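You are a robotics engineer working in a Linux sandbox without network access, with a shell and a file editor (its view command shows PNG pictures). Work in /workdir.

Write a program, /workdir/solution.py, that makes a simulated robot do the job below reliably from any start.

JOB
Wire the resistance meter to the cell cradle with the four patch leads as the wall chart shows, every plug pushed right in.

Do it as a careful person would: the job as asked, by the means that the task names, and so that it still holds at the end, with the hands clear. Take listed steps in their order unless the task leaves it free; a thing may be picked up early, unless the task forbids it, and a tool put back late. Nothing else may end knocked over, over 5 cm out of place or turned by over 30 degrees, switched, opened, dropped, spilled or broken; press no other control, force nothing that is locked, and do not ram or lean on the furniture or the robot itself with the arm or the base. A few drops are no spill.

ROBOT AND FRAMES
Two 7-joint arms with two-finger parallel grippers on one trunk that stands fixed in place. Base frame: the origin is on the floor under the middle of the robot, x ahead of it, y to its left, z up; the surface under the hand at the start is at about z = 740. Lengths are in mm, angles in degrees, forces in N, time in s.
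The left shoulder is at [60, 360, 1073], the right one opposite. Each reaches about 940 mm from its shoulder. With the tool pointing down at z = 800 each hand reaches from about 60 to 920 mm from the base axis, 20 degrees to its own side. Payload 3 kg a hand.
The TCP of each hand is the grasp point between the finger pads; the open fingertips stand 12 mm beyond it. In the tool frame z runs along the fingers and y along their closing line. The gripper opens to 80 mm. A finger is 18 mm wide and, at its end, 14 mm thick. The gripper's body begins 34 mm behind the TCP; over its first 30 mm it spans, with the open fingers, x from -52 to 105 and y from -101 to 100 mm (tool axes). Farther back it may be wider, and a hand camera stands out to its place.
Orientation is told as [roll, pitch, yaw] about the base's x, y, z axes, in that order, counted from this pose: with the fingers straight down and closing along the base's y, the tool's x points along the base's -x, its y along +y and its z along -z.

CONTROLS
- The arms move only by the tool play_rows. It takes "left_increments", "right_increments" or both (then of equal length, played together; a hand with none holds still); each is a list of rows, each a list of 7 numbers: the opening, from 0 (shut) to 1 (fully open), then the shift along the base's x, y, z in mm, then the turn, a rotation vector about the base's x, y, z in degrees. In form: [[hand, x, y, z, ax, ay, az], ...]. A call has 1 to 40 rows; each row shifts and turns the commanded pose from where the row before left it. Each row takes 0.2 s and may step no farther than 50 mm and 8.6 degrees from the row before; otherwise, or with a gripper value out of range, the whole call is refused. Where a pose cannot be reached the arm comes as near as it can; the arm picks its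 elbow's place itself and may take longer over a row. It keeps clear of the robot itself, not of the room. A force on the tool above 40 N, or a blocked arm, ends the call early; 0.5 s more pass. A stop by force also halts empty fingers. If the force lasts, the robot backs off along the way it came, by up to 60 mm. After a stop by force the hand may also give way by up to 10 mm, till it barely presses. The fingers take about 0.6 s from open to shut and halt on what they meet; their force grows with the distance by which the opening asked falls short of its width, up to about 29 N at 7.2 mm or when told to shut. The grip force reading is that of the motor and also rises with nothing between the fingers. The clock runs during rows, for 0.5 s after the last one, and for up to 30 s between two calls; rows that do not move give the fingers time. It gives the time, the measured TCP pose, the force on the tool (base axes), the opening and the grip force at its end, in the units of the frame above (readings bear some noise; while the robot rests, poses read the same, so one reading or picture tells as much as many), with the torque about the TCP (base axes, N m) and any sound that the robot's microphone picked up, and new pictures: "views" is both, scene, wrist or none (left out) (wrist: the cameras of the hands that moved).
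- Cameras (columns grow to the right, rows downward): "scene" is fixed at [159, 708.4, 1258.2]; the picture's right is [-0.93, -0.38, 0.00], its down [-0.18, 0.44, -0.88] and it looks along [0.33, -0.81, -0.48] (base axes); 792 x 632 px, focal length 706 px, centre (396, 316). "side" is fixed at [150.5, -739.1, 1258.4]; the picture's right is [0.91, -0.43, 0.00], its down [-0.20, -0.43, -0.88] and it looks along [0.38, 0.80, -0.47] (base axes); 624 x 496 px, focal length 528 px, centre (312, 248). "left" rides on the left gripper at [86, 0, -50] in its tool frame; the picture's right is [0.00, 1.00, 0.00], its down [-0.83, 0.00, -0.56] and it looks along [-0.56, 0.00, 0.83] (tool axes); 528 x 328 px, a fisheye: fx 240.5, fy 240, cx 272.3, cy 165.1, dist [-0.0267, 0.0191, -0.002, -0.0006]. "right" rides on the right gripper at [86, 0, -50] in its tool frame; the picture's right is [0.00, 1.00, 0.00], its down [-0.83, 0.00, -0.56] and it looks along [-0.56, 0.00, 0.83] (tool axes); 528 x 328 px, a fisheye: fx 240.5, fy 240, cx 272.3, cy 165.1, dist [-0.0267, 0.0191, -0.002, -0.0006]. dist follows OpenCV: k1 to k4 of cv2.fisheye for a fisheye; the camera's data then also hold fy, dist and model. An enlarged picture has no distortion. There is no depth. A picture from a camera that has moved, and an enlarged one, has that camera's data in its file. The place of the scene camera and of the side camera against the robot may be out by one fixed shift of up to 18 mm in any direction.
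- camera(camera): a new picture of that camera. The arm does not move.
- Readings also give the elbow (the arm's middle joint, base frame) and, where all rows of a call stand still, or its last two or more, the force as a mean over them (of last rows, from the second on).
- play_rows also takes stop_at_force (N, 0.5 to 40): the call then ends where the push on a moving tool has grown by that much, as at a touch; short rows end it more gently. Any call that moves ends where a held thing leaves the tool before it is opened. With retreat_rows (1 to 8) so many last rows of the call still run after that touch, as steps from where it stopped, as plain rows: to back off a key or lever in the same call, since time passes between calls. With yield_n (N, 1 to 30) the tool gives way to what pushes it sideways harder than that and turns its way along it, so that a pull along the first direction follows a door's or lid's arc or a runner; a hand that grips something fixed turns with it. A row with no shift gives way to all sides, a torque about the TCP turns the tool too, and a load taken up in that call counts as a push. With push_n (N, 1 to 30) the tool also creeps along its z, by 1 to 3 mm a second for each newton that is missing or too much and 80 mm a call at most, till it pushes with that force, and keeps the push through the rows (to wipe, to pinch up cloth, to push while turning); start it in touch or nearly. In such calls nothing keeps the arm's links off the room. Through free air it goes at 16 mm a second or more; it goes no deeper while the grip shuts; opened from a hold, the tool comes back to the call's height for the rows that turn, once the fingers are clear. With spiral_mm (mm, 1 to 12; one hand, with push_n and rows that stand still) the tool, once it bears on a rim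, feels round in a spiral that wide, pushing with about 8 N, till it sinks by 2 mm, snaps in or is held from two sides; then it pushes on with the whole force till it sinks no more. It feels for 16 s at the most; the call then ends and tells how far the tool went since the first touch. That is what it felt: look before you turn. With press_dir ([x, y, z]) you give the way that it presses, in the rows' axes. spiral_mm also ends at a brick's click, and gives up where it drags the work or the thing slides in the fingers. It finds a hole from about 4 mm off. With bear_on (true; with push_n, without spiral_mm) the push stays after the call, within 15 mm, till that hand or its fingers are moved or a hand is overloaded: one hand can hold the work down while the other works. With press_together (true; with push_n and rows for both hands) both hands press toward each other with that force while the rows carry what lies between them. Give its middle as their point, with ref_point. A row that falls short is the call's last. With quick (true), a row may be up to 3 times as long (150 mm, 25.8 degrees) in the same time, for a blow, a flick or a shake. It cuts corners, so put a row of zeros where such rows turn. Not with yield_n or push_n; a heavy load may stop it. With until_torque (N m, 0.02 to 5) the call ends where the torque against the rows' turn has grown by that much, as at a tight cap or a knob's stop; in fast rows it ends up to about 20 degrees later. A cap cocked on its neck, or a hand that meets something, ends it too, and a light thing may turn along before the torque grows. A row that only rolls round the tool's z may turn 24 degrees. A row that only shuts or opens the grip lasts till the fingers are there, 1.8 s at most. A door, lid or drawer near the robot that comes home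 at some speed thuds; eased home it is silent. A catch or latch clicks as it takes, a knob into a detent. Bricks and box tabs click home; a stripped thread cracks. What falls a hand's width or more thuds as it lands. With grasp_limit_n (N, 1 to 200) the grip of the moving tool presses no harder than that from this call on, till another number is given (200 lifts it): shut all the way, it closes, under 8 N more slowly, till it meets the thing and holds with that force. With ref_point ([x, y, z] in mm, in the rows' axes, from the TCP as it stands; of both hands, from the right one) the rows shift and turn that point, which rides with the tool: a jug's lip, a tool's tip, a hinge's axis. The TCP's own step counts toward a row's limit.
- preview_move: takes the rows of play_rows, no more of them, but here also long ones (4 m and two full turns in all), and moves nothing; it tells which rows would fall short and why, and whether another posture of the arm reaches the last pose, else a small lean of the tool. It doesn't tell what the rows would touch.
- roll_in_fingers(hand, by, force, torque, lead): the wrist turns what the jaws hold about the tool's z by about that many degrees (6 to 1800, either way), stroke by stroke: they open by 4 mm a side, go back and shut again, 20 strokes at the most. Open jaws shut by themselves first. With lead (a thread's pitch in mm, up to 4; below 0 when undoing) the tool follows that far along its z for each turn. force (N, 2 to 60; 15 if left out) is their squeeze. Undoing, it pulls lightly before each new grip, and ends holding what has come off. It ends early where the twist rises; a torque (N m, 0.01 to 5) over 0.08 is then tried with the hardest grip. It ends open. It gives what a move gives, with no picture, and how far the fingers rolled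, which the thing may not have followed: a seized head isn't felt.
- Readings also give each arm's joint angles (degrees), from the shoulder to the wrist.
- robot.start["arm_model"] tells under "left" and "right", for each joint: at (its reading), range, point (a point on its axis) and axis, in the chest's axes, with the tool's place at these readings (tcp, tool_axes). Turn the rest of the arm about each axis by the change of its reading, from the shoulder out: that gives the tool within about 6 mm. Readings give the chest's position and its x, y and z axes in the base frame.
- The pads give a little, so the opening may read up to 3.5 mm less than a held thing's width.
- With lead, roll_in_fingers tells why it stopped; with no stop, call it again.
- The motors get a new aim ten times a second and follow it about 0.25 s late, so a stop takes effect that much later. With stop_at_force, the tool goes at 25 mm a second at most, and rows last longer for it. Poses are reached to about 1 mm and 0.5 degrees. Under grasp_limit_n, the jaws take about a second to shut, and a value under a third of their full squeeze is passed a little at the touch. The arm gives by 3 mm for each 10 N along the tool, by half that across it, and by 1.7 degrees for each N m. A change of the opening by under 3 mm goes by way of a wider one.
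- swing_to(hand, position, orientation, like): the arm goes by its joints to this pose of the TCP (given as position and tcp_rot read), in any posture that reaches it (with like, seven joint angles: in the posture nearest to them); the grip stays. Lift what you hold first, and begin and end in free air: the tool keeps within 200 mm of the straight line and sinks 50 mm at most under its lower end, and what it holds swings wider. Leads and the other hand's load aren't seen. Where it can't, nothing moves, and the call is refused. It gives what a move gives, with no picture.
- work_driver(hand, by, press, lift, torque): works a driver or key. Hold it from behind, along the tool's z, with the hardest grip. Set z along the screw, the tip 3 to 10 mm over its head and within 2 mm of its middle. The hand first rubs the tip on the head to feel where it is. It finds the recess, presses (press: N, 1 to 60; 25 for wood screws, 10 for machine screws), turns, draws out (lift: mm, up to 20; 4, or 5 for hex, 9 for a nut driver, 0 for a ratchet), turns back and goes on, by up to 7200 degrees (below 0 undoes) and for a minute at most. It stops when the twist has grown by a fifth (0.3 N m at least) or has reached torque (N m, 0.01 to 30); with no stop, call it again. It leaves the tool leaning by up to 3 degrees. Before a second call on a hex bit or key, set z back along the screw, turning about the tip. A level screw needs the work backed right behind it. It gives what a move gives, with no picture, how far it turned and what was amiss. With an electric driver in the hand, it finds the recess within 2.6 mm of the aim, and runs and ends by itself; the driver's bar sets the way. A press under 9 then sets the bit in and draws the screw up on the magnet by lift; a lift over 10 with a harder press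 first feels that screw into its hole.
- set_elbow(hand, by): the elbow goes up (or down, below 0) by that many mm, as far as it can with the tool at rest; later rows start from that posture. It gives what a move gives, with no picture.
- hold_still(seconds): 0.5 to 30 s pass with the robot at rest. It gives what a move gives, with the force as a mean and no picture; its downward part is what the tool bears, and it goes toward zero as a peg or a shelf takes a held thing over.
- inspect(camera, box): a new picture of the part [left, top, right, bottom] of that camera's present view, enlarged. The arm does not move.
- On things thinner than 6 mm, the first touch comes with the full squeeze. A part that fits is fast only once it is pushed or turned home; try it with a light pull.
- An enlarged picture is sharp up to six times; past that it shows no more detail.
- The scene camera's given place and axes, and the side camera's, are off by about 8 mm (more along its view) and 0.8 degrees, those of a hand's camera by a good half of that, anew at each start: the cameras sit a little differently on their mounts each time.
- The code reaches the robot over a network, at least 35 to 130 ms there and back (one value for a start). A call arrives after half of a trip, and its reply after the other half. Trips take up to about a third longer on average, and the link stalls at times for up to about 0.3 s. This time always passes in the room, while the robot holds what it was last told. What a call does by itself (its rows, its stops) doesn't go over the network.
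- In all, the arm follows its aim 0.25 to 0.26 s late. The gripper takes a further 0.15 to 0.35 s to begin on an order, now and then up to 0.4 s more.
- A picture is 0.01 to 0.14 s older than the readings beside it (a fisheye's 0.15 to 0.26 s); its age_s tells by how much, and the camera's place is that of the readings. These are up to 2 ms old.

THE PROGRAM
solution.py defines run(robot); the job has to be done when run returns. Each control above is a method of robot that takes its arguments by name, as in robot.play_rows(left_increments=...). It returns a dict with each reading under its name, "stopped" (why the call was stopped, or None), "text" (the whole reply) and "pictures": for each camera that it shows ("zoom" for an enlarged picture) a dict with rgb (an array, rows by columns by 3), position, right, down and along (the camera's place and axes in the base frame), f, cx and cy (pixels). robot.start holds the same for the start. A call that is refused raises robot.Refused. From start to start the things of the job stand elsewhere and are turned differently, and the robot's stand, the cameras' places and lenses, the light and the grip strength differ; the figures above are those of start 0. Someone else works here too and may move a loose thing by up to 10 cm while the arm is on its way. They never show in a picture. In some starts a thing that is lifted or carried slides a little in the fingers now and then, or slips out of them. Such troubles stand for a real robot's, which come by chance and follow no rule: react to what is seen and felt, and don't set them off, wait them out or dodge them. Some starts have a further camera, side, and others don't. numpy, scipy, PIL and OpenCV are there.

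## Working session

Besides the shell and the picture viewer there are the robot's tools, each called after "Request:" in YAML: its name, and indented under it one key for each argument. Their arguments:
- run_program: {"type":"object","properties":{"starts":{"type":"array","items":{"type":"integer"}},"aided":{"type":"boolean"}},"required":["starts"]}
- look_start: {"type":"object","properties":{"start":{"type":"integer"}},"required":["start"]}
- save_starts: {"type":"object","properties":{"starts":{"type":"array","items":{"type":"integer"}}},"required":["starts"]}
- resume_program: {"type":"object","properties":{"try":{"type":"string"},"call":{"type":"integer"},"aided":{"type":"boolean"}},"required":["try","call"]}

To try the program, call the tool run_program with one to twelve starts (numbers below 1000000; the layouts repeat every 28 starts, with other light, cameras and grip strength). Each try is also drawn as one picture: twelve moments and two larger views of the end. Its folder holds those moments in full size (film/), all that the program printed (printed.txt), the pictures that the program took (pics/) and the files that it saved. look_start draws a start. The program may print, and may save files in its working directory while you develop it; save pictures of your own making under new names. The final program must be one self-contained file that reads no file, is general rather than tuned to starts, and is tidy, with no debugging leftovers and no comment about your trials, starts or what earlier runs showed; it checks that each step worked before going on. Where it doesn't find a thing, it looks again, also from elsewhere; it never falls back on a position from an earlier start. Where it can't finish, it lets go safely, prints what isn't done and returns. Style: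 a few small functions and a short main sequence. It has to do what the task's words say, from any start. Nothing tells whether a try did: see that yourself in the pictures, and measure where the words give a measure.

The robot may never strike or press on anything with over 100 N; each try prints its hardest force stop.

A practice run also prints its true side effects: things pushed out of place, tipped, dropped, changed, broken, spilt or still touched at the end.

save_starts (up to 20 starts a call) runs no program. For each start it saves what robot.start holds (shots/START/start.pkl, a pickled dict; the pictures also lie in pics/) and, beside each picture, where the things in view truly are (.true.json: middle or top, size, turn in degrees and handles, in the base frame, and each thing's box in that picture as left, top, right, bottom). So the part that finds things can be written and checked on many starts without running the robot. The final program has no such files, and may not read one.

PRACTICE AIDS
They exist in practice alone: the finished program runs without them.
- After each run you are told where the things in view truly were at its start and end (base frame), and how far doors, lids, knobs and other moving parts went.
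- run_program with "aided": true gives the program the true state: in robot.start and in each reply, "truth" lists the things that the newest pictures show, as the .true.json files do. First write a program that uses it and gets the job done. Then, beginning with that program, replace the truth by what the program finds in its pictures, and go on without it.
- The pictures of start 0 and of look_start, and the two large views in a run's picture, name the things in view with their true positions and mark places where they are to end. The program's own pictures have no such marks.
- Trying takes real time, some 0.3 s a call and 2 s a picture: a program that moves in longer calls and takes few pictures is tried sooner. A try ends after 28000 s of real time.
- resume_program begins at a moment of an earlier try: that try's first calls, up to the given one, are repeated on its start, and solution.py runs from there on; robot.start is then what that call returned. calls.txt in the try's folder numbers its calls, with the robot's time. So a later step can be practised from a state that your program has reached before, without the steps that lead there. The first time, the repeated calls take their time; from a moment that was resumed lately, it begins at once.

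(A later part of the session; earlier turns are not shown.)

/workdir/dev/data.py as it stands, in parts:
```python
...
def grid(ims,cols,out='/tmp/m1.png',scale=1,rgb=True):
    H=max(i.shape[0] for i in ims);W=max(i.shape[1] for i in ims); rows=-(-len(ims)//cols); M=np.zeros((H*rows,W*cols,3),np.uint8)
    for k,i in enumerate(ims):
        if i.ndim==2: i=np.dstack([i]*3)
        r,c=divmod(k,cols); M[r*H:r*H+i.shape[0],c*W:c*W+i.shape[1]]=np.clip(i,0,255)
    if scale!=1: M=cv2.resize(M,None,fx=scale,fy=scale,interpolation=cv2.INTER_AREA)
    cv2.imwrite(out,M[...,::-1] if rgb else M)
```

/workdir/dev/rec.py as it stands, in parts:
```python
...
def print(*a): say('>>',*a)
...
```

```bash
cd /workdir/dev; cat p3_see.py p4_plan.py
```

```text
# -------------------------------------------------------- bench and leads

CHROMA = {"red": (0.63, 0.03), "yellow": (0.18, 0.64), "blue": (-0.16, -0.39)}
PLUG_HEIGHT = TABLE + 6
PIN_LENGTH, PLUG_LENGTH, CABLE_LENGTH = 16.0, 40.0, 460.0
PLUG_SHAPE = ([-40.1, -40.0, -31.0, -28.0, 0.0], [1.9, 2.7, 3.3, 5.9, 5.9])
MAP_CORNER, MAP_SIZE = np.array([100, -700]), (800, 1400)


def paint(chart, corners, value):
    """Fill the hull of some places on a map of the bench, one cell a mm."""
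    cells = np.round(np.asarray(corners)[:, :2] - MAP_CORNER)[:, ::-1].astype(np.int32)
    cv2.fillConvexPoly(chart, cv2.convexHull(np.ascontiguousarray(cells)), value)


def look_up(chart, points):
    cells = np.clip(points[..., :2] - MAP_CORNER, 0, np.subtract(MAP_SIZE, 1)).round().astype(int)
    return chart[cells[..., 0], cells[..., 1]]


class Bench:
    """What is known of the bench: the boxes, the free table top, the plugs set in."""

    def __init__(self):
        self.boxes = {"left": Box("meter", 115, 0, [-1, -1, -1]), "right": Box("cradle", 78, 35, [1, 0, -0.5])}
        self.front, self.left, self.right = 0.0, 700.0, -700.0
        self.plugged = set()
        self.missed, self.shifted = [], []  # the grasps that failed and the holds used since a plug last went in
        self.snagged = set()  # the leads that would not come along

    def learn_edges(self, left_view, right_view):
        """Find the table's front and left edges, and where the pink parts tray begins."""
        white = cv2.blur(whitened(left_view), (3, 3))
        plain = (white.min(-1) > 0.6) & (white.min(-1) > 0.87 * white.max(-1))
        x, y = np.mgrid[150:450, 50:560]
        table = left_view.sample(np.dstack([x, y, np.full(x.shape, TABLE)]), plain.astype(np.uint8))
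        table = cv2.morphologyEx(table, cv2.MORPH_CLOSE, np.ones((31, 9))) > 0
        self.front = np.median([x[~column, 0].max(initial=150) for column in table.T[:250]])
        self.left = np.median([y[0, 200:][~row].min(initial=560) for row in table[-80:, 200:]])
        red, green, blue = cv2.blur(whitened(right_view), (3, 3)).transpose(2, 0, 1)
        pink = (red > 1.35 * green) & (blue > 1.08 * green) & (green > 0.2)
        tray = largest_patch(cv2.morphologyEx(pink.astype(np.uint8), cv2.MORPH_OPEN, np.ones((5, 5))))
        if len(tray) > 300:
            self.right = right_view.on_level(tray, TABLE)[:, 1].max() + 4

    def holds(self, points, margin=0.0):
        """Whether points are over the free table top."""
        x, y = points[..., 0], points[..., 1]
        back = self.boxes["left"].middle[0] + BOX_DEPTH - 10
        return (x > self.front + margin) & (x < back) & (y < self.left - margin) & (y > self.right + margin)

    def socket(self, hand, colour):
        """How far to the left of its box's middle a lead's socket is."""
        return SOCKET_PLACES[WIRING[colour][hand]]

    def open_sockets(self, hand):
        return np.array(sorted((self.socket(hand, c) for c in WIRING if (hand, c) not in self.plugged), reverse=True))

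    def heights(self, margin, coming=None):
        """A map of how high things stand, with a margin all round; as if the coming lead were in."""
        chart = np.zeros(MAP_SIZE, np.float32)
        paint(chart, lattice([100, 900], [-700, self.right]), TABLE + 58)
        meter, cradle = self.boxes.values()
        paint(chart, meter.at([98, 98, 125, 125], [130, -380, -380, 130]), TABLE + 25)
        plugged = self.plugged | {(hand, coming) for hand in self.boxes if coming}
        if coming:
            loop = [box.at([0, -260], self.socket(hand, coming) + 10 * SIDE[hand]) for hand, box in self.boxes.items()]
            paint(chart, np.concatenate(loop), TABLE + 8)
        for hand, colour in plugged:
            place = self.socket(hand, colour)
            paint(chart, self.boxes[hand].at([0, 0, -45, -45], place + np.array([7, -7, -7, 7])), SOCKET_HEIGHT + 7)
        for box in (meter, cradle):
            paint(chart, box.outline(2), box.top)
        paint(chart, cradle.at([28, 28, 72, 72], [62, -62, -62, 62]), TABLE + 112)
        return cv2.dilate(chart, np.ones((2 * margin + 1,) * 2)) + margin

    def open_top(self, view):
        """The pixels of a view that show the table's top or what lies loose on it."""
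        places = view.on_level(np.indices(view.rgb.shape[1::-1]).T, TABLE + 2)
        seen = self.holds(places, 4).astype(np.uint8)
        solids = [np.r_[box.outline(2), box.outline(2, box.top + 1)] for box in self.boxes.values()]
        solids.append(self.boxes["right"].at(*lattice([28, 72], [-62, 62]).T, TABLE + 112))
        for hand, colour in self.plugged:
            inward, aside, up = lattice([0, -45], [-8, 8], [-8, 8]).T
            solids.append(self.boxes[hand].at(inward, self.socket(hand, colour) + aside) + up[:, None] * UP)
        for solid in solids + view.fingertips:
            if ((solid - view.origin) @ view.axes[:, 2]).min() > 5:
                cv2.fillConvexPoly(seen, cv2.convexHull(view.pixel(solid).round().astype(np.int32)), 0)
        return seen


def colour_masks(view):
    """For each lead, how surely each pixel has its colour; below zero on shiny pins."""
    white = whitened(view)
    chroma, light = white[..., :2] - white[..., 1:], white.max(-1)
    per_mm = view.focal / (view.origin[2] - PLUG_HEIGHT)

    def without_streaks(width):
        return cv2.morphologyEx(light, cv2.MORPH_OPEN, np.ones((int(width * per_mm) | 1,) * 2))

    grey = np.abs(chroma).max(-1) < 0.05 + 0.1 * light
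    masks = {"black": np.clip((0.52 - without_streaks(6)) / 0.2, 0, 1) * grey * (light < 0.62)}
    for colour, (a, b) in CHROMA.items():
        along, aside = (chroma @ [[a, -b], [b, a]] / (a * a + b * b)).transpose(2, 0, 1)
        masks[colour] = np.clip((along - 0.22) / 0.4, 0, 1) * (np.abs(aside) < 0.45 * along)
    shine = np.clip((light - without_streaks(7) - 0.1) / 0.25, 0, 1) * (light > 0.62) * (white.min(-1) > 0.7 * light)
    return {colour: np.float32(mask - 0.5 * shine) for colour, mask in masks.items()}


def plug_scores(view, mask, guesses, pitch=0.0, seated=False):
    """How well a plug, lying or in a socket, fits the mask at each guess (x, y of its front, heading)."""
    along, aside = lattice(np.arange(-43.5, -10 if seated else 14), np.arange(-9.5, 10)).T
    inside = np.clip(np.interp(along, *PLUG_SHAPE) - np.abs(aside) + 0.5, 0, 1) * (along < 0)
    pin = (along > 0) & (np.abs(aside) < 2)
    weights = (inside - 0.7 * (1 - inside) * (along < 5) - 3 * pin) / inside.sum()
    height = (SOCKET_HEIGHT if seated else PLUG_HEIGHT) - along * np.sin(np.radians(pitch))
    turn = np.exp(1j * np.radians(guesses[:, 2:]))
    flat = guesses[:, :1] + 1j * guesses[:, 1:2] + turn * (along * np.cos(np.radians(pitch)) + 1j * aside)
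    return view.sample(np.dstack([flat.real, flat.imag, np.broadcast_to(height, flat.shape)]), mask) @ weights


def on_plug(pose, back):
    """The point on a lying plug's axis that far behind the barrel's front."""
    return np.r_[pose[:2], PLUG_HEIGHT] - back * towards(pose[2])


def match_plug(view, mask, guesses, pitch=0.0):
    """The best plug pose starting from the guesses, and its score."""
    for size in (2.0, 1.0, 1.0, 0.5, 0.25, 0.0):
        scores = plug_scores(view, mask, guesses, pitch)
        best = guesses[scores.argmax()]
        guesses = best + size * lattice([-1, 0, 1], [-1, 0, 1], [-4, -2, 0, 2, 4])
    return best, scores.max()


def find_plugs(view, mask):
    """All plugs in a lead's mask, as (pose, score)."""
    pixel_size = (view.origin[2] - PLUG_HEIGHT) / view.focal
    thick = cv2.GaussianBlur(mask, (0, 0), 3.5 / pixel_size)
    found = []
    for _ in range(5):
        row, column = np.unravel_index(thick.argmax(), thick.shape)
        if thick[row, column] < 0.55:
            break
        cv2.circle(thick, (int(column), int(row)), int(24 / pixel_size), 0, -1)
        spot = view.on_level([column, row], PLUG_HEIGHT)
        guesses = np.array([[*(spot + ahead * towards(heading))[:2], heading]
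                            for heading in range(-180, 180, 10) for ahead in range(4, 25, 4)])
        first = match_plug(view, mask, guesses)
        second = match_plug(view, mask, guesses[np.abs(wrap(guesses[:, 2] - first[0][2])) > 120])
        pose, score = max(first, second, key=lambda plug: plug[1])
        if score > 0.65:
            found.append((pose, score))
    return found


def match_pitch(view, colour, pose):
    """A lying plug's pose, and how steeply its tail is raised: from close above it then looks longer."""
    light = cv2.morphologyEx(whitened(view).max(-1), cv2.MORPH_OPEN, np.ones((13, 13)))
    barrel = [[on_plug(pose, back) + aside * towards(pose[2] + 90) for back in range(4, 26)] for aside in range(-4, 5)]
    shadowless = np.clip(4 - 2.5 * light / np.median(view.sample(np.array(barrel), light)), 0, 1)
    mask = np.minimum(colour_masks(view)[colour], shadowless)
    fits = {pitch: match_plug(view, mask, pose[None], pitch) for pitch in range(0, 22, 3)}
    pitch = max(fits, key=lambda pitch: fits[pitch][1])
    return (fits[pitch][0], pitch - 3) if pitch > 3 else (pose, 0)


def cheapest_way(cost, first, last):
    """The cells of the cheapest way between two cells of a cost map."""
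    number = np.arange(cost.size).reshape(cost.shape)
    pairs = [(number[1:], number[:-1], 1), (number[:, 1:], number[:, :-1], 1),
             (number[1:, 1:], number[:-1, :-1], 1.41), (number[1:, :-1], number[:-1, 1:], 1.41)]
    one, other, length = (np.concatenate([np.broadcast_to(pair[i], pair[0].shape).ravel() for pair in pairs])
                          for i in range(3))
    graph = coo_matrix((length * (cost.flat[one] + cost.flat[other]), (one, other)), (cost.size,) * 2)
    _, before = dijkstra(graph, False, number[tuple(last)], return_predecessors=True)
    way = [number[tuple(first)]]
    while before[way[-1]] >= 0:
        way.append(before[way[-1]])
    return np.column_stack(np.unravel_index(way, cost.shape))


def lengths_along(points):
    return np.r_[0, np.linalg.norm(np.diff(points, axis=0), axis=1).cumsum()][:len(points)]


class Lead:
    """A lead as seen: its loose plugs by the hand they are for, and its cable from left to right."""

    def __init__(self, colour, ends, plugs, cable, covered):
        self.colour, self.ends, self.plugs, self.cable, self.covered = colour, ends, plugs, cable, covered

    def lies_under(self, other):
        return self.covered[other.colour] > max(other.covered[self.colour], 0.15)

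    def body(self):
        """Points along the lead: x, y, the radius and how far it stands above the table."""
        parts = [np.c_[self.cable[:, :2], np.full(len(self.cable), 2.0), self.cable[:, 2] + 2 - TABLE]]
        for pose in self.plugs.values():
            for back in range(-16, 41, 2):
                radius = 6 if 0 <= back <= 28 else 3
                parts.append([[*on_plug(pose, back)[:2], radius, radius + 6]])
        return np.concatenate(parts)


class Sight:
    """The leads as some views show them."""

    def __init__(self, views, bench):
        self.bench, self.views = bench, views
        self.seen = [bench.open_top(view) for view in views]
        self.masks = [colour_masks(view) for view in views]
        x, y = np.mgrid[bench.front - 40:bench.boxes["left"].middle[0] + 110:2, -560:600:2]
        self.grid = np.dstack([x, y, np.full(x.shape, TABLE + 2)])
        distances = [np.where(view.sample(self.grid, seen), np.linalg.norm(self.grid - view.origin, axis=-1), np.inf)
                     for view, seen in zip(views, self.seen)]
        self.hidden, nearest = np.isinf(distances).all(0), np.argmin(distances, axis=0)
        self.from_above = {colour: ~self.hidden * nearest.choose([view.sample(self.grid, masks[colour])
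                           for view, masks in zip(views, self.masks)]) for colour in WIRING}

    def plugs(self, colour):
        """The poses of a lead's loose plugs, the surest first."""
        found = [plug for view, masks, seen in zip(self.views, self.masks, self.seen)
                 for plug in find_plugs(view, masks[colour] * seen)]
        poses = []
        for pose, _ in sorted(found, key=lambda plug: -plug[1]):
            if all(np.linalg.norm(on_plug(pose, 14) - on_plug(other, 14)) > 20 for other in poses):
                poses.append(pose)
        return poses

    def nearest_first(self, point):
        """The views with their masks, by their distance from a point."""
        return sorted(zip(self.views, self.masks), key=lambda pair: np.linalg.norm(pair[0].origin - point))

    def sticks_out(self, hand, colour):
        """How far a plug in its socket stands from being right in; None if there is none."""
        box, place = self.bench.boxes[hand], self.bench.socket(hand, colour)
        outs, asides, turns = lattice(np.arange(-6, 18, 0.5), np.arange(-4, 5), [-5, 0, 5]).T
        guesses = np.c_[box.at(-outs, place + asides)[:, :2], box.heading + turns]
        for view, masks in self.nearest_first(box.middle):
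            scores = plug_scores(view, masks[colour], guesses, seated=True)
            if scores.max() > 0.35:
                return outs[scores.argmax()]
        return None

    def cable(self, colour, first, last):
        """The course of a cable between two places, straight where it is hidden; and how much each lead covers it."""
        own, some = self.from_above[colour], np.max(list(self.from_above.values()), axis=0)
        cost = np.minimum(np.interp(own, [0.15, 0.4, 0.8], [30, 3, 1]), np.interp(some, [0.15, 0.5], [30, 5]))
        ends = np.clip((np.array([first, last]) - self.grid[0, 0])[:, :2] / 2, 0, np.subtract(own.shape, 1))
        way = tuple(cheapest_way(np.where(self.hidden, 4, cost), *ends.round().astype(int)).T)
        covered = {other: np.maximum((mask - own)[way] - 0.3, 0).sum() for other, mask in self.from_above.items()}
        return cv2.blur(self.grid[way], (1, 7), borderType=cv2.BORDER_REPLICATE), covered

    def lead(self, colour):
        """A lead with as many of its loose plugs as are to be seen, and its cable if all are."""
        ends = [hand for hand in SIDE if (hand, colour) not in self.bench.plugged]
        poses = sorted(self.plugs(colour)[:len(ends)], key=lambda pose: -pose[1])
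        if len(poses) < len(ends):
            plugs = {nearer_hand(pose): pose for pose in poses}
            return Lead(colour, ends, plugs, np.zeros((0, 3)), dict.fromkeys(WIRING, 0))
        plugs = dict(zip(ends, poses))
        tails = [on_plug(plugs[hand], PLUG_LENGTH) if hand in plugs
                 else box.at(-PLUG_LENGTH, self.bench.socket(hand, colour)) for hand, box in self.bench.boxes.items()]
        cable, covered = self.cable(colour, *(self.at_height(tail, TABLE + 2) for tail in tails))
        rises = [np.interp(away, [0, 25] if hand in plugs else [30, 190], [tail[2], TABLE + 2])
                 for hand, tail, away in zip(SIDE, tails, (lengths_along(cable), lengths_along(cable[::-1])[::-1]))]
        return Lead(colour, ends, plugs, np.array([*map(self.at_height, cable, np.max(rises, axis=0))]), covered)
< truncated lines 271-289 >
...) // 12 + 2) for a, b in block))
                       for block in HAND_BLOCKS])
# The hand's way in laying a hanging lead down: how far from the plug and how high, in lengths of lead.
LAYING = np.array([[0.08, 0.9], [0.3, 0.82], [0.6, 0.66], [0.8, 0.45], [0.94, 0.21], [1.01, 0.0]])


def hand_fits(pose, heights):
    points = pose[:3] + HAND @ tool_axes(*pose[3:]).T
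    return bool((points[:, 2] > look_up(heights, points)).all())


def above(pose, height):
    return pose + [0, 0, height, 0, 0]


def from_shoulder(pose, side):
    """The wrist's place as seen from the shoulder."""
    return pose[:3] - 210 * tool_axes(*pose[3:])[:, 2] - SHOULDER * [1, side, 1]


def off_shoulder(pose):
    """The pose, moved ahead if it is too close to a shoulder for the arm to fold."""
    least = np.interp(pose[2], [815, 900], [np.interp(pose[4], [0, LEAN], [305, 245]), 310])
    ahead, aside, up = from_shoulder(pose, np.sign(pose[1]))
    return pose + [max(np.sqrt(max(least ** 2 - aside ** 2 - up ** 2, 0)) - ahead, 0), 0, 0, 0, 0]


def in_range(pose, hand):
    return -45 < SIDE[hand] * pose[3] < 165 and np.linalg.norm(from_shoulder(pose, SIDE[hand])) < 760


def route(start, goal, bench):
    """Poses that lead from start to the goal or over it, no higher than needed to clear everything."""
    heights = bench.heights(10)
    for level in (TABLE, TABLE + 90, TABLE + 150):
        first, last = (np.r_[pose[:2], max(pose[2], level), pose[3:]] for pose in (start, goal))
        change = last - first
        count = int(max(np.linalg.norm(change[:3]) / 38, np.hypot(*change[3:]) / 7.8)) + 2
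        way = [off_shoulder(pose) for pose in np.linspace(first, last, count)]
        if all(hand_fits(pose, heights) for pose in way[1:]):
            break
    return way


def grasp_pose(point, heading, lean, gap):
    """The pose in which the fingertips end that far above the table."""
    tips = 12 * np.cos(np.radians(lean)) + 9 * abs(np.sin(np.radians(lean)))
    return np.r_[point[:2], TABLE + tips + gap, heading, lean]


def finger_room(pose, others, half_width=OPENING / 2 + 14):
    """How far the fingertips stay from the other leads as they close."""
    offset = others[:, :2] - pose[:2]
    along = np.abs(offset @ towards(pose[3])[:2]) - 9
    across = np.abs(offset @ towards(pose[3] + 90)[:2]) - half_width
    return (np.hypot(np.maximum(along, 0), np.maximum(across, 0)) - others[:, 2]).min(initial=100)


def caught_at(lead, box):
    """How far behind the box's face a cable passes its feet, on each hand's side."""
    offset = lead.cable - box.middle
    inward, leftward = offset @ towards(box.heading), offset @ towards(box.heading + 90)
    return {hand: inward[(np.abs(side * leftward - BOX_HALF_WIDTH + 6) < 3) & (inward < BOX_DEPTH)].max(initial=-100)
            for hand, side in SIDE.items()}


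class Hold:
    """A way to take hold of a lead, that far along it from the plug that is to be moved."""

    def __init__(self, colour, hand, pose, width, plug=None, length=0.0, turned=0.0):
        self.colour, self.hand, self.pose, self.width = colour, hand, pose, width
        self.plug, self.length, self.turned, self.opening = plug, length, turned, OPENING

    def kind(self):
        return self.colour, self.hand, self.width, self.length > PLUG_LENGTH

    def swept(self, distance):
        """This hold, made that much nearer to the robot: the far finger sweeps the plug along as it closes."""
        hold, across = copy(self), towards(self.pose[3] + 90)
        hold.pose = self.pose - np.r_[distance * np.sign(across[0]) * across, 0, 0]
        hold.opening = OPENING + 2 * distance
        return hold

    def room(self, others):
        return finger_room(self.pose, others, self.opening / 2 + 14)


class Planner:
    """Chooses grasps and places for one lead among the others.

    A step that it offers is the name of a method of Job with its arguments.
    """

    def __init__(self, bench, lead, leads):
        self.bench, self.lead = bench, lead
        self.others = np.concatenate([other.body() for other in leads if other is not lead])
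        self.tall = self.others[self.others[:, 3] > 6]
        self.buried = any(len(other.ends) == 2 and lead.lies_under(other) for other in leads)
        self.heights = bench.heights(4)

    def usable(self, pose, hand, heights):
        raised = above(pose, 45)
        return (in_range(pose, hand) and SIDE[hand] * pose[1] > -130 and off_shoulder(raised)[0] < raised[0] + 10
                and self.bench.holds(pose, 3) and hand_fits(pose, heights))

    def fitted(self, hold, heights):
        """The hold, swept no farther than is needed for the hand to clear the boxes; None if it cannot."""
        holds = map(hold.swept, (0, 6, 12, 20, 28) if hold.width == THICK else (0,))
        return next((hold for hold in holds if self.usable(hold.pose, hold.hand, heights)), None)

    def untried(self, hold):
        return all(np.abs(hold.pose - pose)[[0, 1, 3, 4]].max() > 6 for pose in self.bench.missed)

    def plugging_hold(self, end, plug, heights):
        """The hold from which a lying plug can be pushed into its socket, or None."""
        if plug is None:
            return None
        pose = grasp_pose(on_plug(plug, GRIP_BACK), wrap(plug[2], 60 * SIDE[end]), LEAN, TIP_GAP[THICK])
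        return self.fitted(Hold(self.lead.colour, end, pose, THICK, plug), heights)

    def in_reach(self, heights):
        """The holds for plugging in, by the end, as far as the hand has room for them."""
        holds = {end: self.plugging_hold(end, self.lead.plugs.get(end), heights) for end in self.lead.ends}
        return {end: hold for end, hold in holds.items() if hold}

    def holds_at(self, point, direction, width, heights):
        """The holds that close across the lead at a point."""
        hand = nearer_hand(point)
        turned = 180 * (abs(wrap(direction - 70 * SIDE[hand])) > 90)
        poses = [grasp_pose(point, wrap(direction + turned, 60 * SIDE[hand]), lean, TIP_GAP[width])
                 for lean in ((15, 30, 0, -15, 8) if width == THICK else (0, 15, -15, 8))]
        holds = [self.fitted(Hold(self.lead.colour, hand, pose, width, turned=turned), heights) for pose in poses]
        return sorted(filter(None, holds), key=lambda hold: hold.opening)

    def plug_holds(self, end, width, heights):
        """Holds on a plug's barrel or its pin; the fingertips stay above cables that lie beside it."""
        plug = self.lead.plugs.get(end)
        for back in () if plug is None else (13, 5, 22) if width == THICK else (-10,):
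            for hold in self.holds_at(on_plug(plug, back), plug[2], width, heights):
                if hold.room(self.tall) > 1 and finger_room(hold.pose, self.others, 2) > 0:
                    hold.pose = hold.pose if hold.room(self.others) > 2 else above(hold.pose, 2)
                    hold.plug, hold.length = plug, back
                    yield hold

    def cable_holds(self, end):
        cable = self.lead.cable[::SIDE[end]]
        lengths = PLUG_LENGTH + lengths_along(cable)
        for i in range(8, len(cable) - 8, 10):
            if lengths[i] < 400 and cable[i, 2] < TABLE + 4:
                for hold in self.holds_at(cable[i], heading_of(cable[i - 6] - cable[i + 6]), THIN, self.heights)[:1]:
                    hold.length = lengths[i]
                    if hold.room(self.others) > 3:
                        yield hold

    def holds(self, end):
        """The holds by which this plug can be moved: its barrel, the other plug's barrel, or its pin.

        A lead is not lifted whole from under a loose one, which it would carry off.
        """
        yield from self.plug_holds(end, THICK, self.heights)
        for hold in () if self.buried else self.plug_holds(OTHER[end], THICK, self.heights):
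            hold.length, hold.turned = CABLE_LENGTH + 2 * PLUG_LENGTH - hold.length, 180 - hold.turned
            yield hold
        yield from self.plug_holds(end, THIN, self.heights)

    def can_be_lifted(self, heights):
        return any(hold for end in self.lead.plugs for hold in self.plug_holds(end, THICK, heights))

    def tail(self, end):
        """Where the cable leaves this end's plug; None if that is not seen."""
        if end in self.lead.plugs:
            return on_plug(self.lead.plugs[end], PLUG_LENGTH)
        if end not in self.lead.ends:
            return self.bench.boxes[end].at(-PLUG_LENGTH - 30, self.bench.socket(end, self.lead.colour))
        return None

    def pull(self, end, points, length):
        """How far the other end is drawn along while a place that far from this plug goes by the points.

        Below zero, it is the slack that is left.
        """
        tail, free = self.tail(OTHER[end]), CABLE_LENGTH + PLUG_LENGTH - length
        if tail is None or free < 0:
            return 0.0
        return np.linalg.norm(np.array(points)[:, :3] - tail, axis=1).max() - 0.93 * free

    def laying_cost(self, end, hold, spot, way):
        """What speaks against laying a plug at a spot: leads close by, a drag, a bent cable, the table's edge."""
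        exact, loose = hold.length < PLUG_LENGTH, OTHER[end] in self.lead.ends
        barrel, other, pull = on_plug(spot, GRIP_BACK), self.tail(OTHER[end]), self.pull(end, way, hold.length)
        if pull > 0 and not loose:
            return np.inf
        natural = 90 * SIDE[end] if other is None or hold.length > CABLE_LENGTH else heading_of(barrel - other)
        grasp = np.r_[barrel, spot[2]]
        wants = [(grasp, self.others, 10, 6), (grasp, self.tall, 15, 3)]
        if not exact:
            wants = [(grasp, self.others, 30, 1.5), (grasp, self.tall, 40, 2),
                     (way[-1], self.others, 12, 3), (way[-1], self.tall, 20, 3)]
        cost = sum(weight * max(room - finger_room(pose, things), 0) for pose, things, room, weight in wants)
        cost += max(0.6 * pull, -0.15 * pull * loose) + 0.4 * abs(wrap(spot[2] - natural))
        return cost + 0.03 * np.linalg.norm(way[-1][:2] - hold.pose[:2]) + 0.3 * abs(self.bench.front + 85 - spot[0])

    def laying(self, end, hold, stretch):
        """The hand's way that lifts this plug clear and lays it down in a free place, or None.

        High up, the hand tips forward so as to reach across.
        """
        side, bench, length = SIDE[end], self.bench, hold.length
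        exact, choices = length < PLUG_LENGTH, []
        steps = [(length, 40 if exact else length + 35), (length, 0)]
        if length > 100:
            steps = [(40, min(length + 35, 520)), *(length * LAYING * [stretch, 1])]
        for spot in lattice(np.arange(bench.front + (25 if exact else 65), bench.boxes[end].middle[0] - 50, 10),
                            side * np.arange(0, 440, 15), side * np.array([100, 90, 80, 60, 35, 10])):
            heading = wrap(spot[2] + hold.turned, 60 * SIDE[hold.hand])
            way = [np.r_[on_plug(spot, back)[:2], hold.pose[2] + up, heading, hold.pose[4] - max(up - 100, 0) / 9.5]
                   for back, up in steps]
            if (bench.holds(on_plug(spot, -PIN_LENGTH), 20 if exact else 35)
                    and bench.holds(way[-1], 25 if exact else 42)):
                choices.append((self.laying_cost(end, hold, spot, way), spot, way))
        later, now = bench.heights(20 if exact else 30), bench.heights(10)
        for cost, spot, way in sorted(choices, key=lambda choice: choice[0]):
            if (cost < np.inf and in_range(way[0], hold.hand) and self.usable(way[-1], hold.hand, now)
                    and self.plugging_hold(end, spot, later)):
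                return way
        return None

    def shifting(self, end, holds=None):
        """Steps that bring this plug to a free place."""
        fresh = (hold for hold in holds or self.holds(end) if self.bench.shifted.count(hold.kind()) < 2)
        for hold in islice(filter(self.untried, fresh), 12):
            way = self.laying(end, hold, 1.0) or self.laying(end, hold, 0.9)
            if way:
                yield "shift_plug", hold, way

    def unhooking(self):
        """Steps that free the cable from behind or under a box's feet, by the plug nearest to them first."""
        box = max(self.bench.boxes.values(), key=lambda box: max(caught_at(self.lead, box).values()))
        depths = caught_at(self.lead, box)
        least = -10 if self.lead.colour in self.bench.snagged else np.inf if self.bench.plugged else 7
        ends = [end for end in self.lead.plugs if depths[end] > max(least, max(depths.values()) - 8)]
        for end in sorted(ends, key=lambda end: np.linalg.norm(self.lead.plugs[end][:2] - box.middle[:2])):
            holds = (hold for hold in chain(self.holds(end), self.cable_holds(end)) if hold.length < 150)
            for _, hold, way in self.shifting(end, holds):
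                if hold.hand == end:
                    yield "unhook", box, hold, way

    def plugging(self):
        """Steps towards plugging this lead in, once both ends can be taken; the end that drags least first."""
        def drag(end):
            before = self.bench.boxes[end].at(-110, self.bench.socket(end, self.lead.colour))
            return self.pull(end, [before], GRIP_BACK)

        holds = {end: hold for end, hold in self.in_reach(self.heights).items()
                 if hold.room(self.others) > 0.5 and self.untried(hold)}
        shifts = [next(self.shifting(end), None) for end in self.lead.ends if end not in holds]
        yield from sorted(filter(None, shifts), key=lambda step: -step[1].length)
        if not shifts:
            yield "plug_in", holds[min(holds, key=drag)]
        if len(self.lead.ends) == 1:
            yield "unplug", OTHER[self.lead.ends[0]], self.lead.colour

    def urgency(self, planners):
        """Sorts the leads: the one begun, then those that lie handy and leave the others so."""
        after = self.bench.heights(4, self.lead.colour)
        others = [other for other in planners if other is not self]
        cut_off = sum(other.can_be_lifted(self.heights) and not other.can_be_lifted(after) for other in others)
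        covered = sum(len(other.in_reach(self.heights)) - len(other.in_reach(after)) for other in others)
        holds = self.in_reach(self.heights).values()
        handy = len(holds) + 0.6 * sum(hold.room(self.others) > 0.5 for hold in holds)
        return len(self.lead.ends), cut_off, 0.5 * covered - handy


def next_steps(bench, leads):
    """What could be done next, the best first."""
    planners = [Planner(bench, lead, leads) for lead in leads if lead.ends]
    planners = sorted(planners, key=lambda planner: planner.urgency(planners))
    for offer in (Planner.unhooking, Planner.plugging):
        for planner in planners:
            yield from offer(planner)
    for planner in planners:
        for end in planner.lead.ends:
            yield from planner.shifting(end, planner.cable_holds(end))
```

```bash
cd /workdir/dev; sed -n 268,275p p3_see.py; sed -n 1,18p p4_plan.py; echo ------; cat /tmp/o.py; echo -----; cat /tmp/g.py; echo ----; cat /tmp/g2.py; echo ----; cat rec.py; echo ---; cat rs.py; ls; ls ../runs/046_start21; cat ../runs/046_start21/calls.txt | sed -n 135,215p | cut -c1-200
```

```text
        rises = [np.interp(away, [0, 25] if hand in plugs else [30, 190], [tail[2], TABLE + 2])
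                 for hand, tail, away in zip(SIDE, tails, (lengths_along(cable), lengths_along(cable[::-1])[::-1]))]
        return Lead(colour, ends, plugs, np.array([*map(self.at_height, cable, np.max(rises, axis=0))]), covered)

    def at_height(self, point, height):
        """The place at this height that lies on the same line of sight as the point."""
        eye = self.nearest_first(point)[0][0].origin
        return eye + (point - eye) * (height - eye[2]) / (point[2] - eye[2])


# ---------------------------------------------------------------- planning

LEAN, GRIP_BACK, OPENING = 34.0, 20.0, 20.0
THICK, THIN = 12.0, 4.0  # the width of a barrel, and of a pin or a cable
TIP_GAP = {THICK: 1.7, THIN: 0.2}  # between the fingertips and the table, in taking these
HAND_BLOCKS = (  # x, y and z spans in the tool's frame
    ((-26, 26), (-102, 102), (-50, -34)), ((-32, 32), (-102, 102), (-105, -50)),
    ((-52, -26), (-45, 45), (-105, -34)), ((26, 106), (-25, 25), (-100, -36)),
    ((-50, 50), (-50, 50), (-220, -105)), ((-40, 40), (50, 92), (-165, -105)),
    ((-10, 10), (-40, 40), (-34, -8)), ((-9, 9), (-25, 25), (-8, 12)),
)
HAND = np.concatenate([lattice(*(np.linspace(a, b, int(b - a) // 12 + 2) for a, b in block))
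                       for block in HAND_BLOCKS])
# The hand's way in laying a hanging lead down: how far from the plug and how high, in lengths of lead.
LAYING = np.array([[0.08, 0.9], [0.3, 0.82], [0.6, 0.66], [0.8, 0.45], [0.94, 0.21], [1.01, 0.0]])

------
import sys,json,glob; sys.path.insert(0,'/workdir/dev')
from prog import *
from PIL import Image
def pics(run):
    for f in sorted(glob.glob(f'/workdir/runs/{run}/pics/*_zoom.json')):
        j=json.load(open(f)); j['rgb']=np.array(Image.open(f[:-4]+'png').convert('RGB')); j['n']=int(f.split('/')[-1][:3]); yield j
class A: 
    def __init__(s): s.mount=np.zeros(6)
def calib(P,centres):
    B=Bench(); arms={h:A() for h in SIDE}
    for h,b in B.boxes.items():
        b.middle=np.r_[centres[h],SOCKET_HEIGHT]-[50,0,0]; S=[]
        for p in P[:20]:
            if p['position'][2]<960 and abs(p['position'][1]-centres[h][1])<110:
                v=View(p,arms[h].mount); px=find_sockets(v,b,SOCKET_PLACES)
                if px is not None: S.append((v,px))
        print(h,len(S),fit_mount(arms[h],b,S),b.middle,b.heading)
    return B,arms
if __name__=='__main__':
    P=list(pics('046_start21')); B,arms=calib(P,{'left':(635,120),'right':(635,-130)}); B.front=400; B.right=-360
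    for p in P:
        if p['n']>200 and p['position'][2]>1050 and p['position'][1]<0:
            s=Sight([View(p,arms['right'].mount)],B); print(p['n'],[s.sticks_out('right',c) for c in WIRING])
-----
import sys,pickle,glob,os; sys.path.insert(0,'/workdir/dev'); sys.path.insert(0,'/tmp')
from prog import *
from o import pics,calib
from data import grid
def bench_of(st):
    B=Bench()
    for h,(m,hd) in st['boxes'].items(): B.boxes[h].middle,B.boxes[h].heading=m,hd
    B.plugged=set(st['plugged']); return B
OUT=np.arange(-4,14.1,0.25); AS=np.arange(-12,12.1,0.25)
def patches(v,B,h,tag,cs):
    M=colour_masks(v); box=B.boxes[h]; R=[]
    for c in cs:
        place=B.socket(h,c); off=abs((v.origin-box.at(0,place))@towards(box.heading+90))
        if off>45: continue
        o,a=np.meshgrid(OUT,AS,indexing='ij'); pts=box.at(-o,place+a,SOCKET_HEIGHT+5)
        R.append((tag,h,c,round(off),v.sample(pts),v.sample(pts,M[c])))
    return R
def one(run):
    R=[]
    for i in pickle.load(open(run+'/log.pkl','rb')):
        if i['st']=='plug_in':
            st=i['state']; B=bench_of(st); h=i['cam']
            cs=[c for hh,c in B.plugged if hh==h]
            if cs: R+=patches(View(i['pic'],st['mounts'][h]),B,h,(os.path.basename(run),i['n']),cs)
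    return R
if __name__=='__main__':
    from multiprocessing import Pool
    with Pool(2) as P: R=sum(P.map(one,sorted(glob.glob('/workdir/runs/039_*')+glob.glob('/workdir/runs/04[05]_*'))),[])
    P=list(pics('046_start21')); B,arms=calib(P,{'left':(635,120),'right':(635,-130)})
    for p in P:
        if p['n']>200 and 900<p['position'][2]<930 and abs(p['position'][0]-518)<5 and p['position'][1]<-130:
            R+=patches(View(p,arms['right'].mount),B,'right',('PINCH',p['n']),['red'])
    pickle.dump(R,open('/tmp/gap.pkl','wb')); print(len(R),[r[0] for r in R[-2:]])
----
import sys,pickle; sys.path.insert(0,'/workdir/dev'); sys.path.insert(0,'/tmp')
from prog import *
from data import grid
from collections import Counter
from g import OUT,AS
R=pickle.load(open('/tmp/gap.pkl','rb'))
def gap(r):
    prof=r[5][:,np.abs(AS)<=2].mean(1); sel=(OUT>=-1)&(OUT<7)
    return round(((prof[sel]<0.4).sum()*0.25-1)*2)/2
for h in SIDE:
    for c in WIRING: print(h,c,sorted(Counter(float(gap(r)) for r in R if r[1]==h and r[2]==c and r[0][0]!='PINCH').items()))
print([(r[0],gap(r)) for r in R if r[0][0]=='PINCH'])
S=sorted(R,key=gap,reverse=True)[:14]; print([(r[0],r[1][0],r[2],gap(r)) for r in S])
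S+=[[r for r in R if r[1]==h and r[2]==c][3] for h in SIDE for c in WIRING][:7]
grid([np.vstack([r[4],np.dstack([np.clip(r[5],0,1)*255]*3)]) for r in S],7,scale=2)
----


# ---- development recorder (not part of the final program)
import pickle as _pk, time as _tm, builtins as _bi
_LOG=open('log.txt','w')
def say(*a): _bi.print(*a,file=_LOG,flush=True)
def print(*a): say('>>',*a)
class Rec:
    def __init__(s,robot):
        s._r=robot; s.start=robot.start; s.Refused=robot.Refused; s.items=[]; s.n=0; s.last=robot.start; s.tag=''; s.truth=robot.start.get('truth'); s.job=None
    def __getattr__(s,name):
        f=getattr(s._r,name)
        def call(**k):
            import sys
            fr=sys._getframe(1); st=[]
            while fr and fr.f_code.co_name!='run': st.append(fr.f_code.co_name); fr=fr.f_back
            st='<'.join([x for x in st if x not in('move','shift','look','call','<lambda>','<listcomp>','<genexpr>','work','wrapped','press','settle')][:3])
            r=f(**k); s.n+=1
            if 'left_position' in r: s.last=r
            if r.get('truth'): s.truth=r['truth']
            if r.get('pictures'):
                s.items.append(dict(n=s.n,tag=s.tag,st=st,cam=k.get('camera'),box=k.get('box'),pic=list(r['pictures'].values())[0],truth=r.get('truth'),state=state(s.job),last={a:b for a,b in s.last.items() if a not in('pictures','truth','text','arm_model')}))
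                say(f'#{s.n} pic {k.get("camera")} {st}')
            elif 'left_position' in r:
                for h in('left','right'):
                    if h+'_increments' in k or k.get('hand')==h or name=='hold_still':
                        ro=r[h+'_tcp_rot']; hd=[x for x in r['text'].split('\n') if 'heard' in x]
                        say(f"#{s.n} t{r['t']:.0f} {h[0]} {r[h+'_position']} h{(ro[2]+360)%360-180:.0f} l{ro[1]:.0f} F{np.round(r.get(h+'_mean force',r[h+'_wrist_force'])).astype(int).tolist()} g{r[h+'_finger_gap']} q{np.round(r[h+'_joint angles']).astype(int).tolist()} e{r[h+'_elbow'][2]:.0f} {st}".replace(', ',','),hd or '',('STOP '+r['stopped'].split('):')[-1].replace('the force on the tool','F')[:60]) if r['stopped'] else '')
            elif name=='preview_move' and 'every row' not in r['text']: say(f'#{s.n} preview',r['text'][:200])
            return r
        return call
    def save(s): _pk.dump(s.items,open('log.pkl','wb'))
def state(j):
    if j is None: return None
    b=j.bench
    return dict(mounts={h:a.mount.copy() for h,a in j.arms.items()},boxes={h:(None if x.middle is None else x.middle.copy(),x.heading) for h,x in b.boxes.items()},edges=(b.front,b.left,b.right),plugged=set(b.plugged))
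def _fmt(x):
    if isinstance(x,np.ndarray) and x.ndim==2: return _fmt(list(x))
    if isinstance(x,np.ndarray): return str(np.round(x).astype(int).tolist())
    if isinstance(x,Hold): return f'hold({x.colour},{x.hand},{_fmt(x.pose)},s={x.length:.0f},o{x.opening:.0f})'
    if isinstance(x,Planner): return x.lead.colour
    if isinstance(x,(Arm,Box)): return x.name
    if isinstance(x,list): return _fmt(x[0])+'..'+_fmt(x[-1])
    return str(x)
def _trace(name):
    f=getattr(Job,name)
    def wrapped(self,*a,**k):
        R=self.arms['left'].robot; R.job=self; say(f'== #{R.n}',name,*map(_fmt,a)); return f(self,*a,**k)
    setattr(Job,name,wrapped)
for _n in('nudge','touch','plug_in','shift_plug','unhook','let_go','unplug','press_again'):
    if hasattr(Job,_n): _trace(_n)
_run=run
def run(robot):
    r=Rec(robot)
    try: _run(r)
    except BaseException:
        import traceback; say(traceback.format_exc()); raise
    finally: r.save()
_ji=Job.__init__
def _jinit(self,robot):
    _ji(self,robot); robot.job=self
Job.__init__=_jinit
---
# rs.py RUN CALL ROUNDS : build a solution that resumes with the state logged at or after CALL
import sys,os,numpy as np
from data import log
L=log(sys.argv[1]); i=[i for i in L if i['n']>=int(sys.argv[2]) and i['state']][0]; st=i['state']
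S=dict(mounts={h:m.tolist() for h,m in st['mounts'].items()},boxes={h:(b[0].tolist(),float(b[1])) for h,b in st['boxes'].items()},edges=[float(e) for e in st['edges']],plugged=sorted(st['plugged']))
open('x2.py','w').write(f'STATE={S!r}\nROUNDS={sys.argv[3]}\n'+open('x1.py').read()); os.system('./build.sh x2.py'); print(i['n'],S)
base.py
base2.py
build.sh
c1.py
c2.py
c3.py
c4.py
c5.py
c6.py
cal.py
cmp.py
data.py
dist.py
dp.py
e1.py
e2.py
e3.py
e4.py
e5.py
e6.py
e7.py
e8.py
ed.py
ed2.py
ev.py
final1.py
ini.py
kin.py
lay.py
lg.sh
mont.py
old1
old2
old3
old4
old5
old6
old7
ov.py
ov2.py
p1_core.py
p2_box.py
p3_see.py
p4_plan.py
p5_act.py
peek.py
pics.py
prog.py
q4.py
rec.py
rs.py
sv.py
sv2.py
t1.py
t2.py
t3.py
t4.py
t5.py
t6.py
t7.py
t8.py
t9.py
truth.py
u1.py
x1.py
x2.py
x3.py
calls.txt
film
film.png
pics
printed.txt
solution.py
135 324.2 s play_rows
136 325.4 s play_rows
137 326.6 s play_rows
138 330.4 s play_rows
139 331.2 s play_rows
140 332.8 s play_rows
141 335.3 s play_rows
142 343.0 s play_rows
143 345.4 s play_rows
144 348.0 s swing_to
145 351.6 s play_rows
146 351.7 s inspect
147 351.8 s inspect
148 357.0 s play_rows
149 361.2 s play_rows
150 361.3 s inspect
151 364.3 s play_rows
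152 365.5 s play_rows
153 366.7 s play_rows
154 369.9 s play_rows
155 370.9 s play_rows
156 372.6 s play_rows
157 374.9 s play_rows
158 382.1 s play_rows
159 382.1 s inspect
160 385.4 s play_rows
161 387.8 s play_rows
162 389.0 s play_rows
163 390.2 s play_rows
164 402.7 s play_rows
165 403.9 s play_rows
166 407.7 s play_rows
167 408.5 s play_rows
168 410.5 s play_rows
169 412.5 s play_rows
170 421.7 s play_rows
171 424.3 s play_rows
172 426.9 s swing_to
173 430.5 s play_rows
174 430.6 s inspect
175 430.6 s inspect
176 435.9 s play_rows
177 439.7 s play_rows
178 439.8 s inspect
179 442.7 s play_rows
180 443.9 s play_rows
181 446.9 s play_rows
182 448.0 s play_rows
183 449.3 s play_rows
184 451.7 s play_rows
185 472.2 s play_rows
186 480.8 s play_rows
187 489.0 s play_rows
188 492.6 s play_rows
189 492.7 s inspect
190 494.1 s play_rows
191 496.1 s play_rows
192 497.5 s play_rows
193 498.7 s play_rows
194 503.1 s play_rows
195 503.1 s inspect
196 503.2 s inspect
197 508.0 s play_rows
198 511.4 s play_rows
199 511.5 s inspect
200 514.8 s play_rows
201 516.0 s play_rows
202 517.2 s play_rows
203 520.4 s play_rows
204 521.5 s play_rows
205 522.8 s play_rows
206 525.2 s play_rows
207 539.7 s play_rows
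208 539.8 s inspect
209 543.2 s play_rows
210 545.5 s play_rows
211 546.8 s play_rows
212 547.9 s play_rows
213 552.8 s play_rows
214 553.8 s play_rows
215 555.4 s play_rows
```

```bash
cd /workdir/dev; cat x1.py; echo; cat pics.py data.py lg.sh ed.py; ls ../runs/046_start21/pics | grep png; cat ../runs/046_start21/printed.txt
```

```text
def restore(job,robot,st):
    for h,a in job.arms.items():
        a.mount=np.array(st['mounts'][h]); job.bench.boxes[h].middle=np.array(st['boxes'][h][0]); job.bench.boxes[h].heading=st['boxes'][h][1]
    b=job.bench; b.front,b.left,b.right=st['edges']; b.plugged=set(st['plugged']); job.calibrated=True; job.pushes=2
_J=Job.__init__
def _init(self,robot):
    _J(self,robot); restore(self,robot,STATE)
Job.__init__=_init
def run(robot):
    job=Job(robot)
    for _ in range(ROUNDS):
        try:
            if job.work(): return
        except (Trouble, robot.Refused) as trouble:
            print(trouble); job.let_go()
    job.survey()

# pics.py scale cols run:n,n run:n ... -> /tmp/m1.png
from sv import *
sc,cols=float(sys.argv[1]),int(sys.argv[2]); ims=[]
for a in sys.argv[3:]:
    run,ns=a.split(':'); L=log(run)
    for n in map(int,ns.split(',')):
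        i=min(L,key=lambda i:abs(i['n']-n))
        im=cv2.resize(np.array(i['pic']['rgb']),None,fx=sc,fy=sc,interpolation=cv2.INTER_AREA); cv2.putText(im,str(i['n']),(3,14),0,.5,(0,255,0),1); ims.append(im)
grid(ims,cols)
import pickle,glob,numpy as np,cv2
def log(name): return pickle.load(open(glob.glob(f'/workdir/runs/{name}/log.pkl')[0],'rb'))
def grid(ims,cols,out='/tmp/m1.png',scale=1,rgb=True):
    H=max(i.shape[0] for i in ims);W=max(i.shape[1] for i in ims); rows=-(-len(ims)//cols); M=np.zeros((H*rows,W*cols,3),np.uint8)
    for k,i in enumerate(ims):
        if i.ndim==2: i=np.dstack([i]*3)
        r,c=divmod(k,cols); M[r*H:r*H+i.shape[0],c*W:c*W+i.shape[1]]=np.clip(i,0,255)
    if scale!=1: M=cv2.resize(M,None,fx=scale,fy=scale,interpolation=cv2.INTER_AREA)
    cv2.imwrite(out,M[...,::-1] if rgb else M)
#!/bin/bash
# lg.sh RUN : steps of a run
grep -E '^(==|>>|Trace|  File|[A-Za-z]*Error)' /workdir/runs/$1/log.txt | grep -v -E '>> (outs|cell|push .* True)|let_go' | sed -e 's/, /,/g' -e 's/^== //' -e 's/hold//' -e 's/\.\.\[.*\]$//' | cut -c1-130
def sub(f,a,b):
    s=open(f).read(); assert s.count(a)==1,(f,a,s.count(a)); open(f,'w').write(s.replace(a,b))
def cut(f,a,b,new):
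    s=open(f).read(); i=s.index(a); j=s.index(b,i) if b else len(s); open(f,'w').write(s[:i]+new+s[j:])
000_left.png
000_right.png
000_scene.png
000_side.png
005_zoom.png
006_zoom.png
009_zoom.png
010_zoom.png
014_zoom.png
015_zoom.png
020_zoom.png
024_zoom.png
027_zoom.png
029_zoom.png
032_zoom.png
036_zoom.png
039_zoom.png
041_zoom.png
044_zoom.png
048_zoom.png
049_zoom.png
053_zoom.png
064_zoom.png
081_zoom.png
082_zoom.png
086_zoom.png
096_zoom.png
110_zoom.png
111_zoom.png
133_zoom.png
134_zoom.png
137_zoom.png
148_zoom.png
162_zoom.png
163_zoom.png
180_zoom.png
181_zoom.png
184_zoom.png
194_zoom.png
212_zoom.png
213_zoom.png
216_zoom.png
228_zoom.png
235_zoom.png
236_zoom.png
239_zoom.png
249_zoom.png
263_zoom.png
264_zoom.png
267_zoom.png
276_zoom.png
290_zoom.png
291_zoom.png
305_zoom.png
306_zoom.png
310_zoom.png
323_zoom.png
330_zoom.png
331_zoom.png
334_zoom.png
344_zoom.png
356_zoom.png
357_zoom.png
390_zoom.png
391_zoom.png
394_zoom.png
402_zoom.png
415_zoom.png
416_zoom.png
```

```bash
cd /workdir/dev; python3 - <<'E'
from data import grid
from PIL import Image
import numpy as np
ims=[np.array(Image.open(f'../runs/046_start21/pics/{n}_zoom.png').convert('RGB')) for n in (181,184,194,213)]
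print([i.shape for i in ims])
grid(ims,2,scale=0.8)
E
```

```text
[(528, 528, 3), (528, 528, 3), (528, 528, 3), (528, 528, 3)]
```

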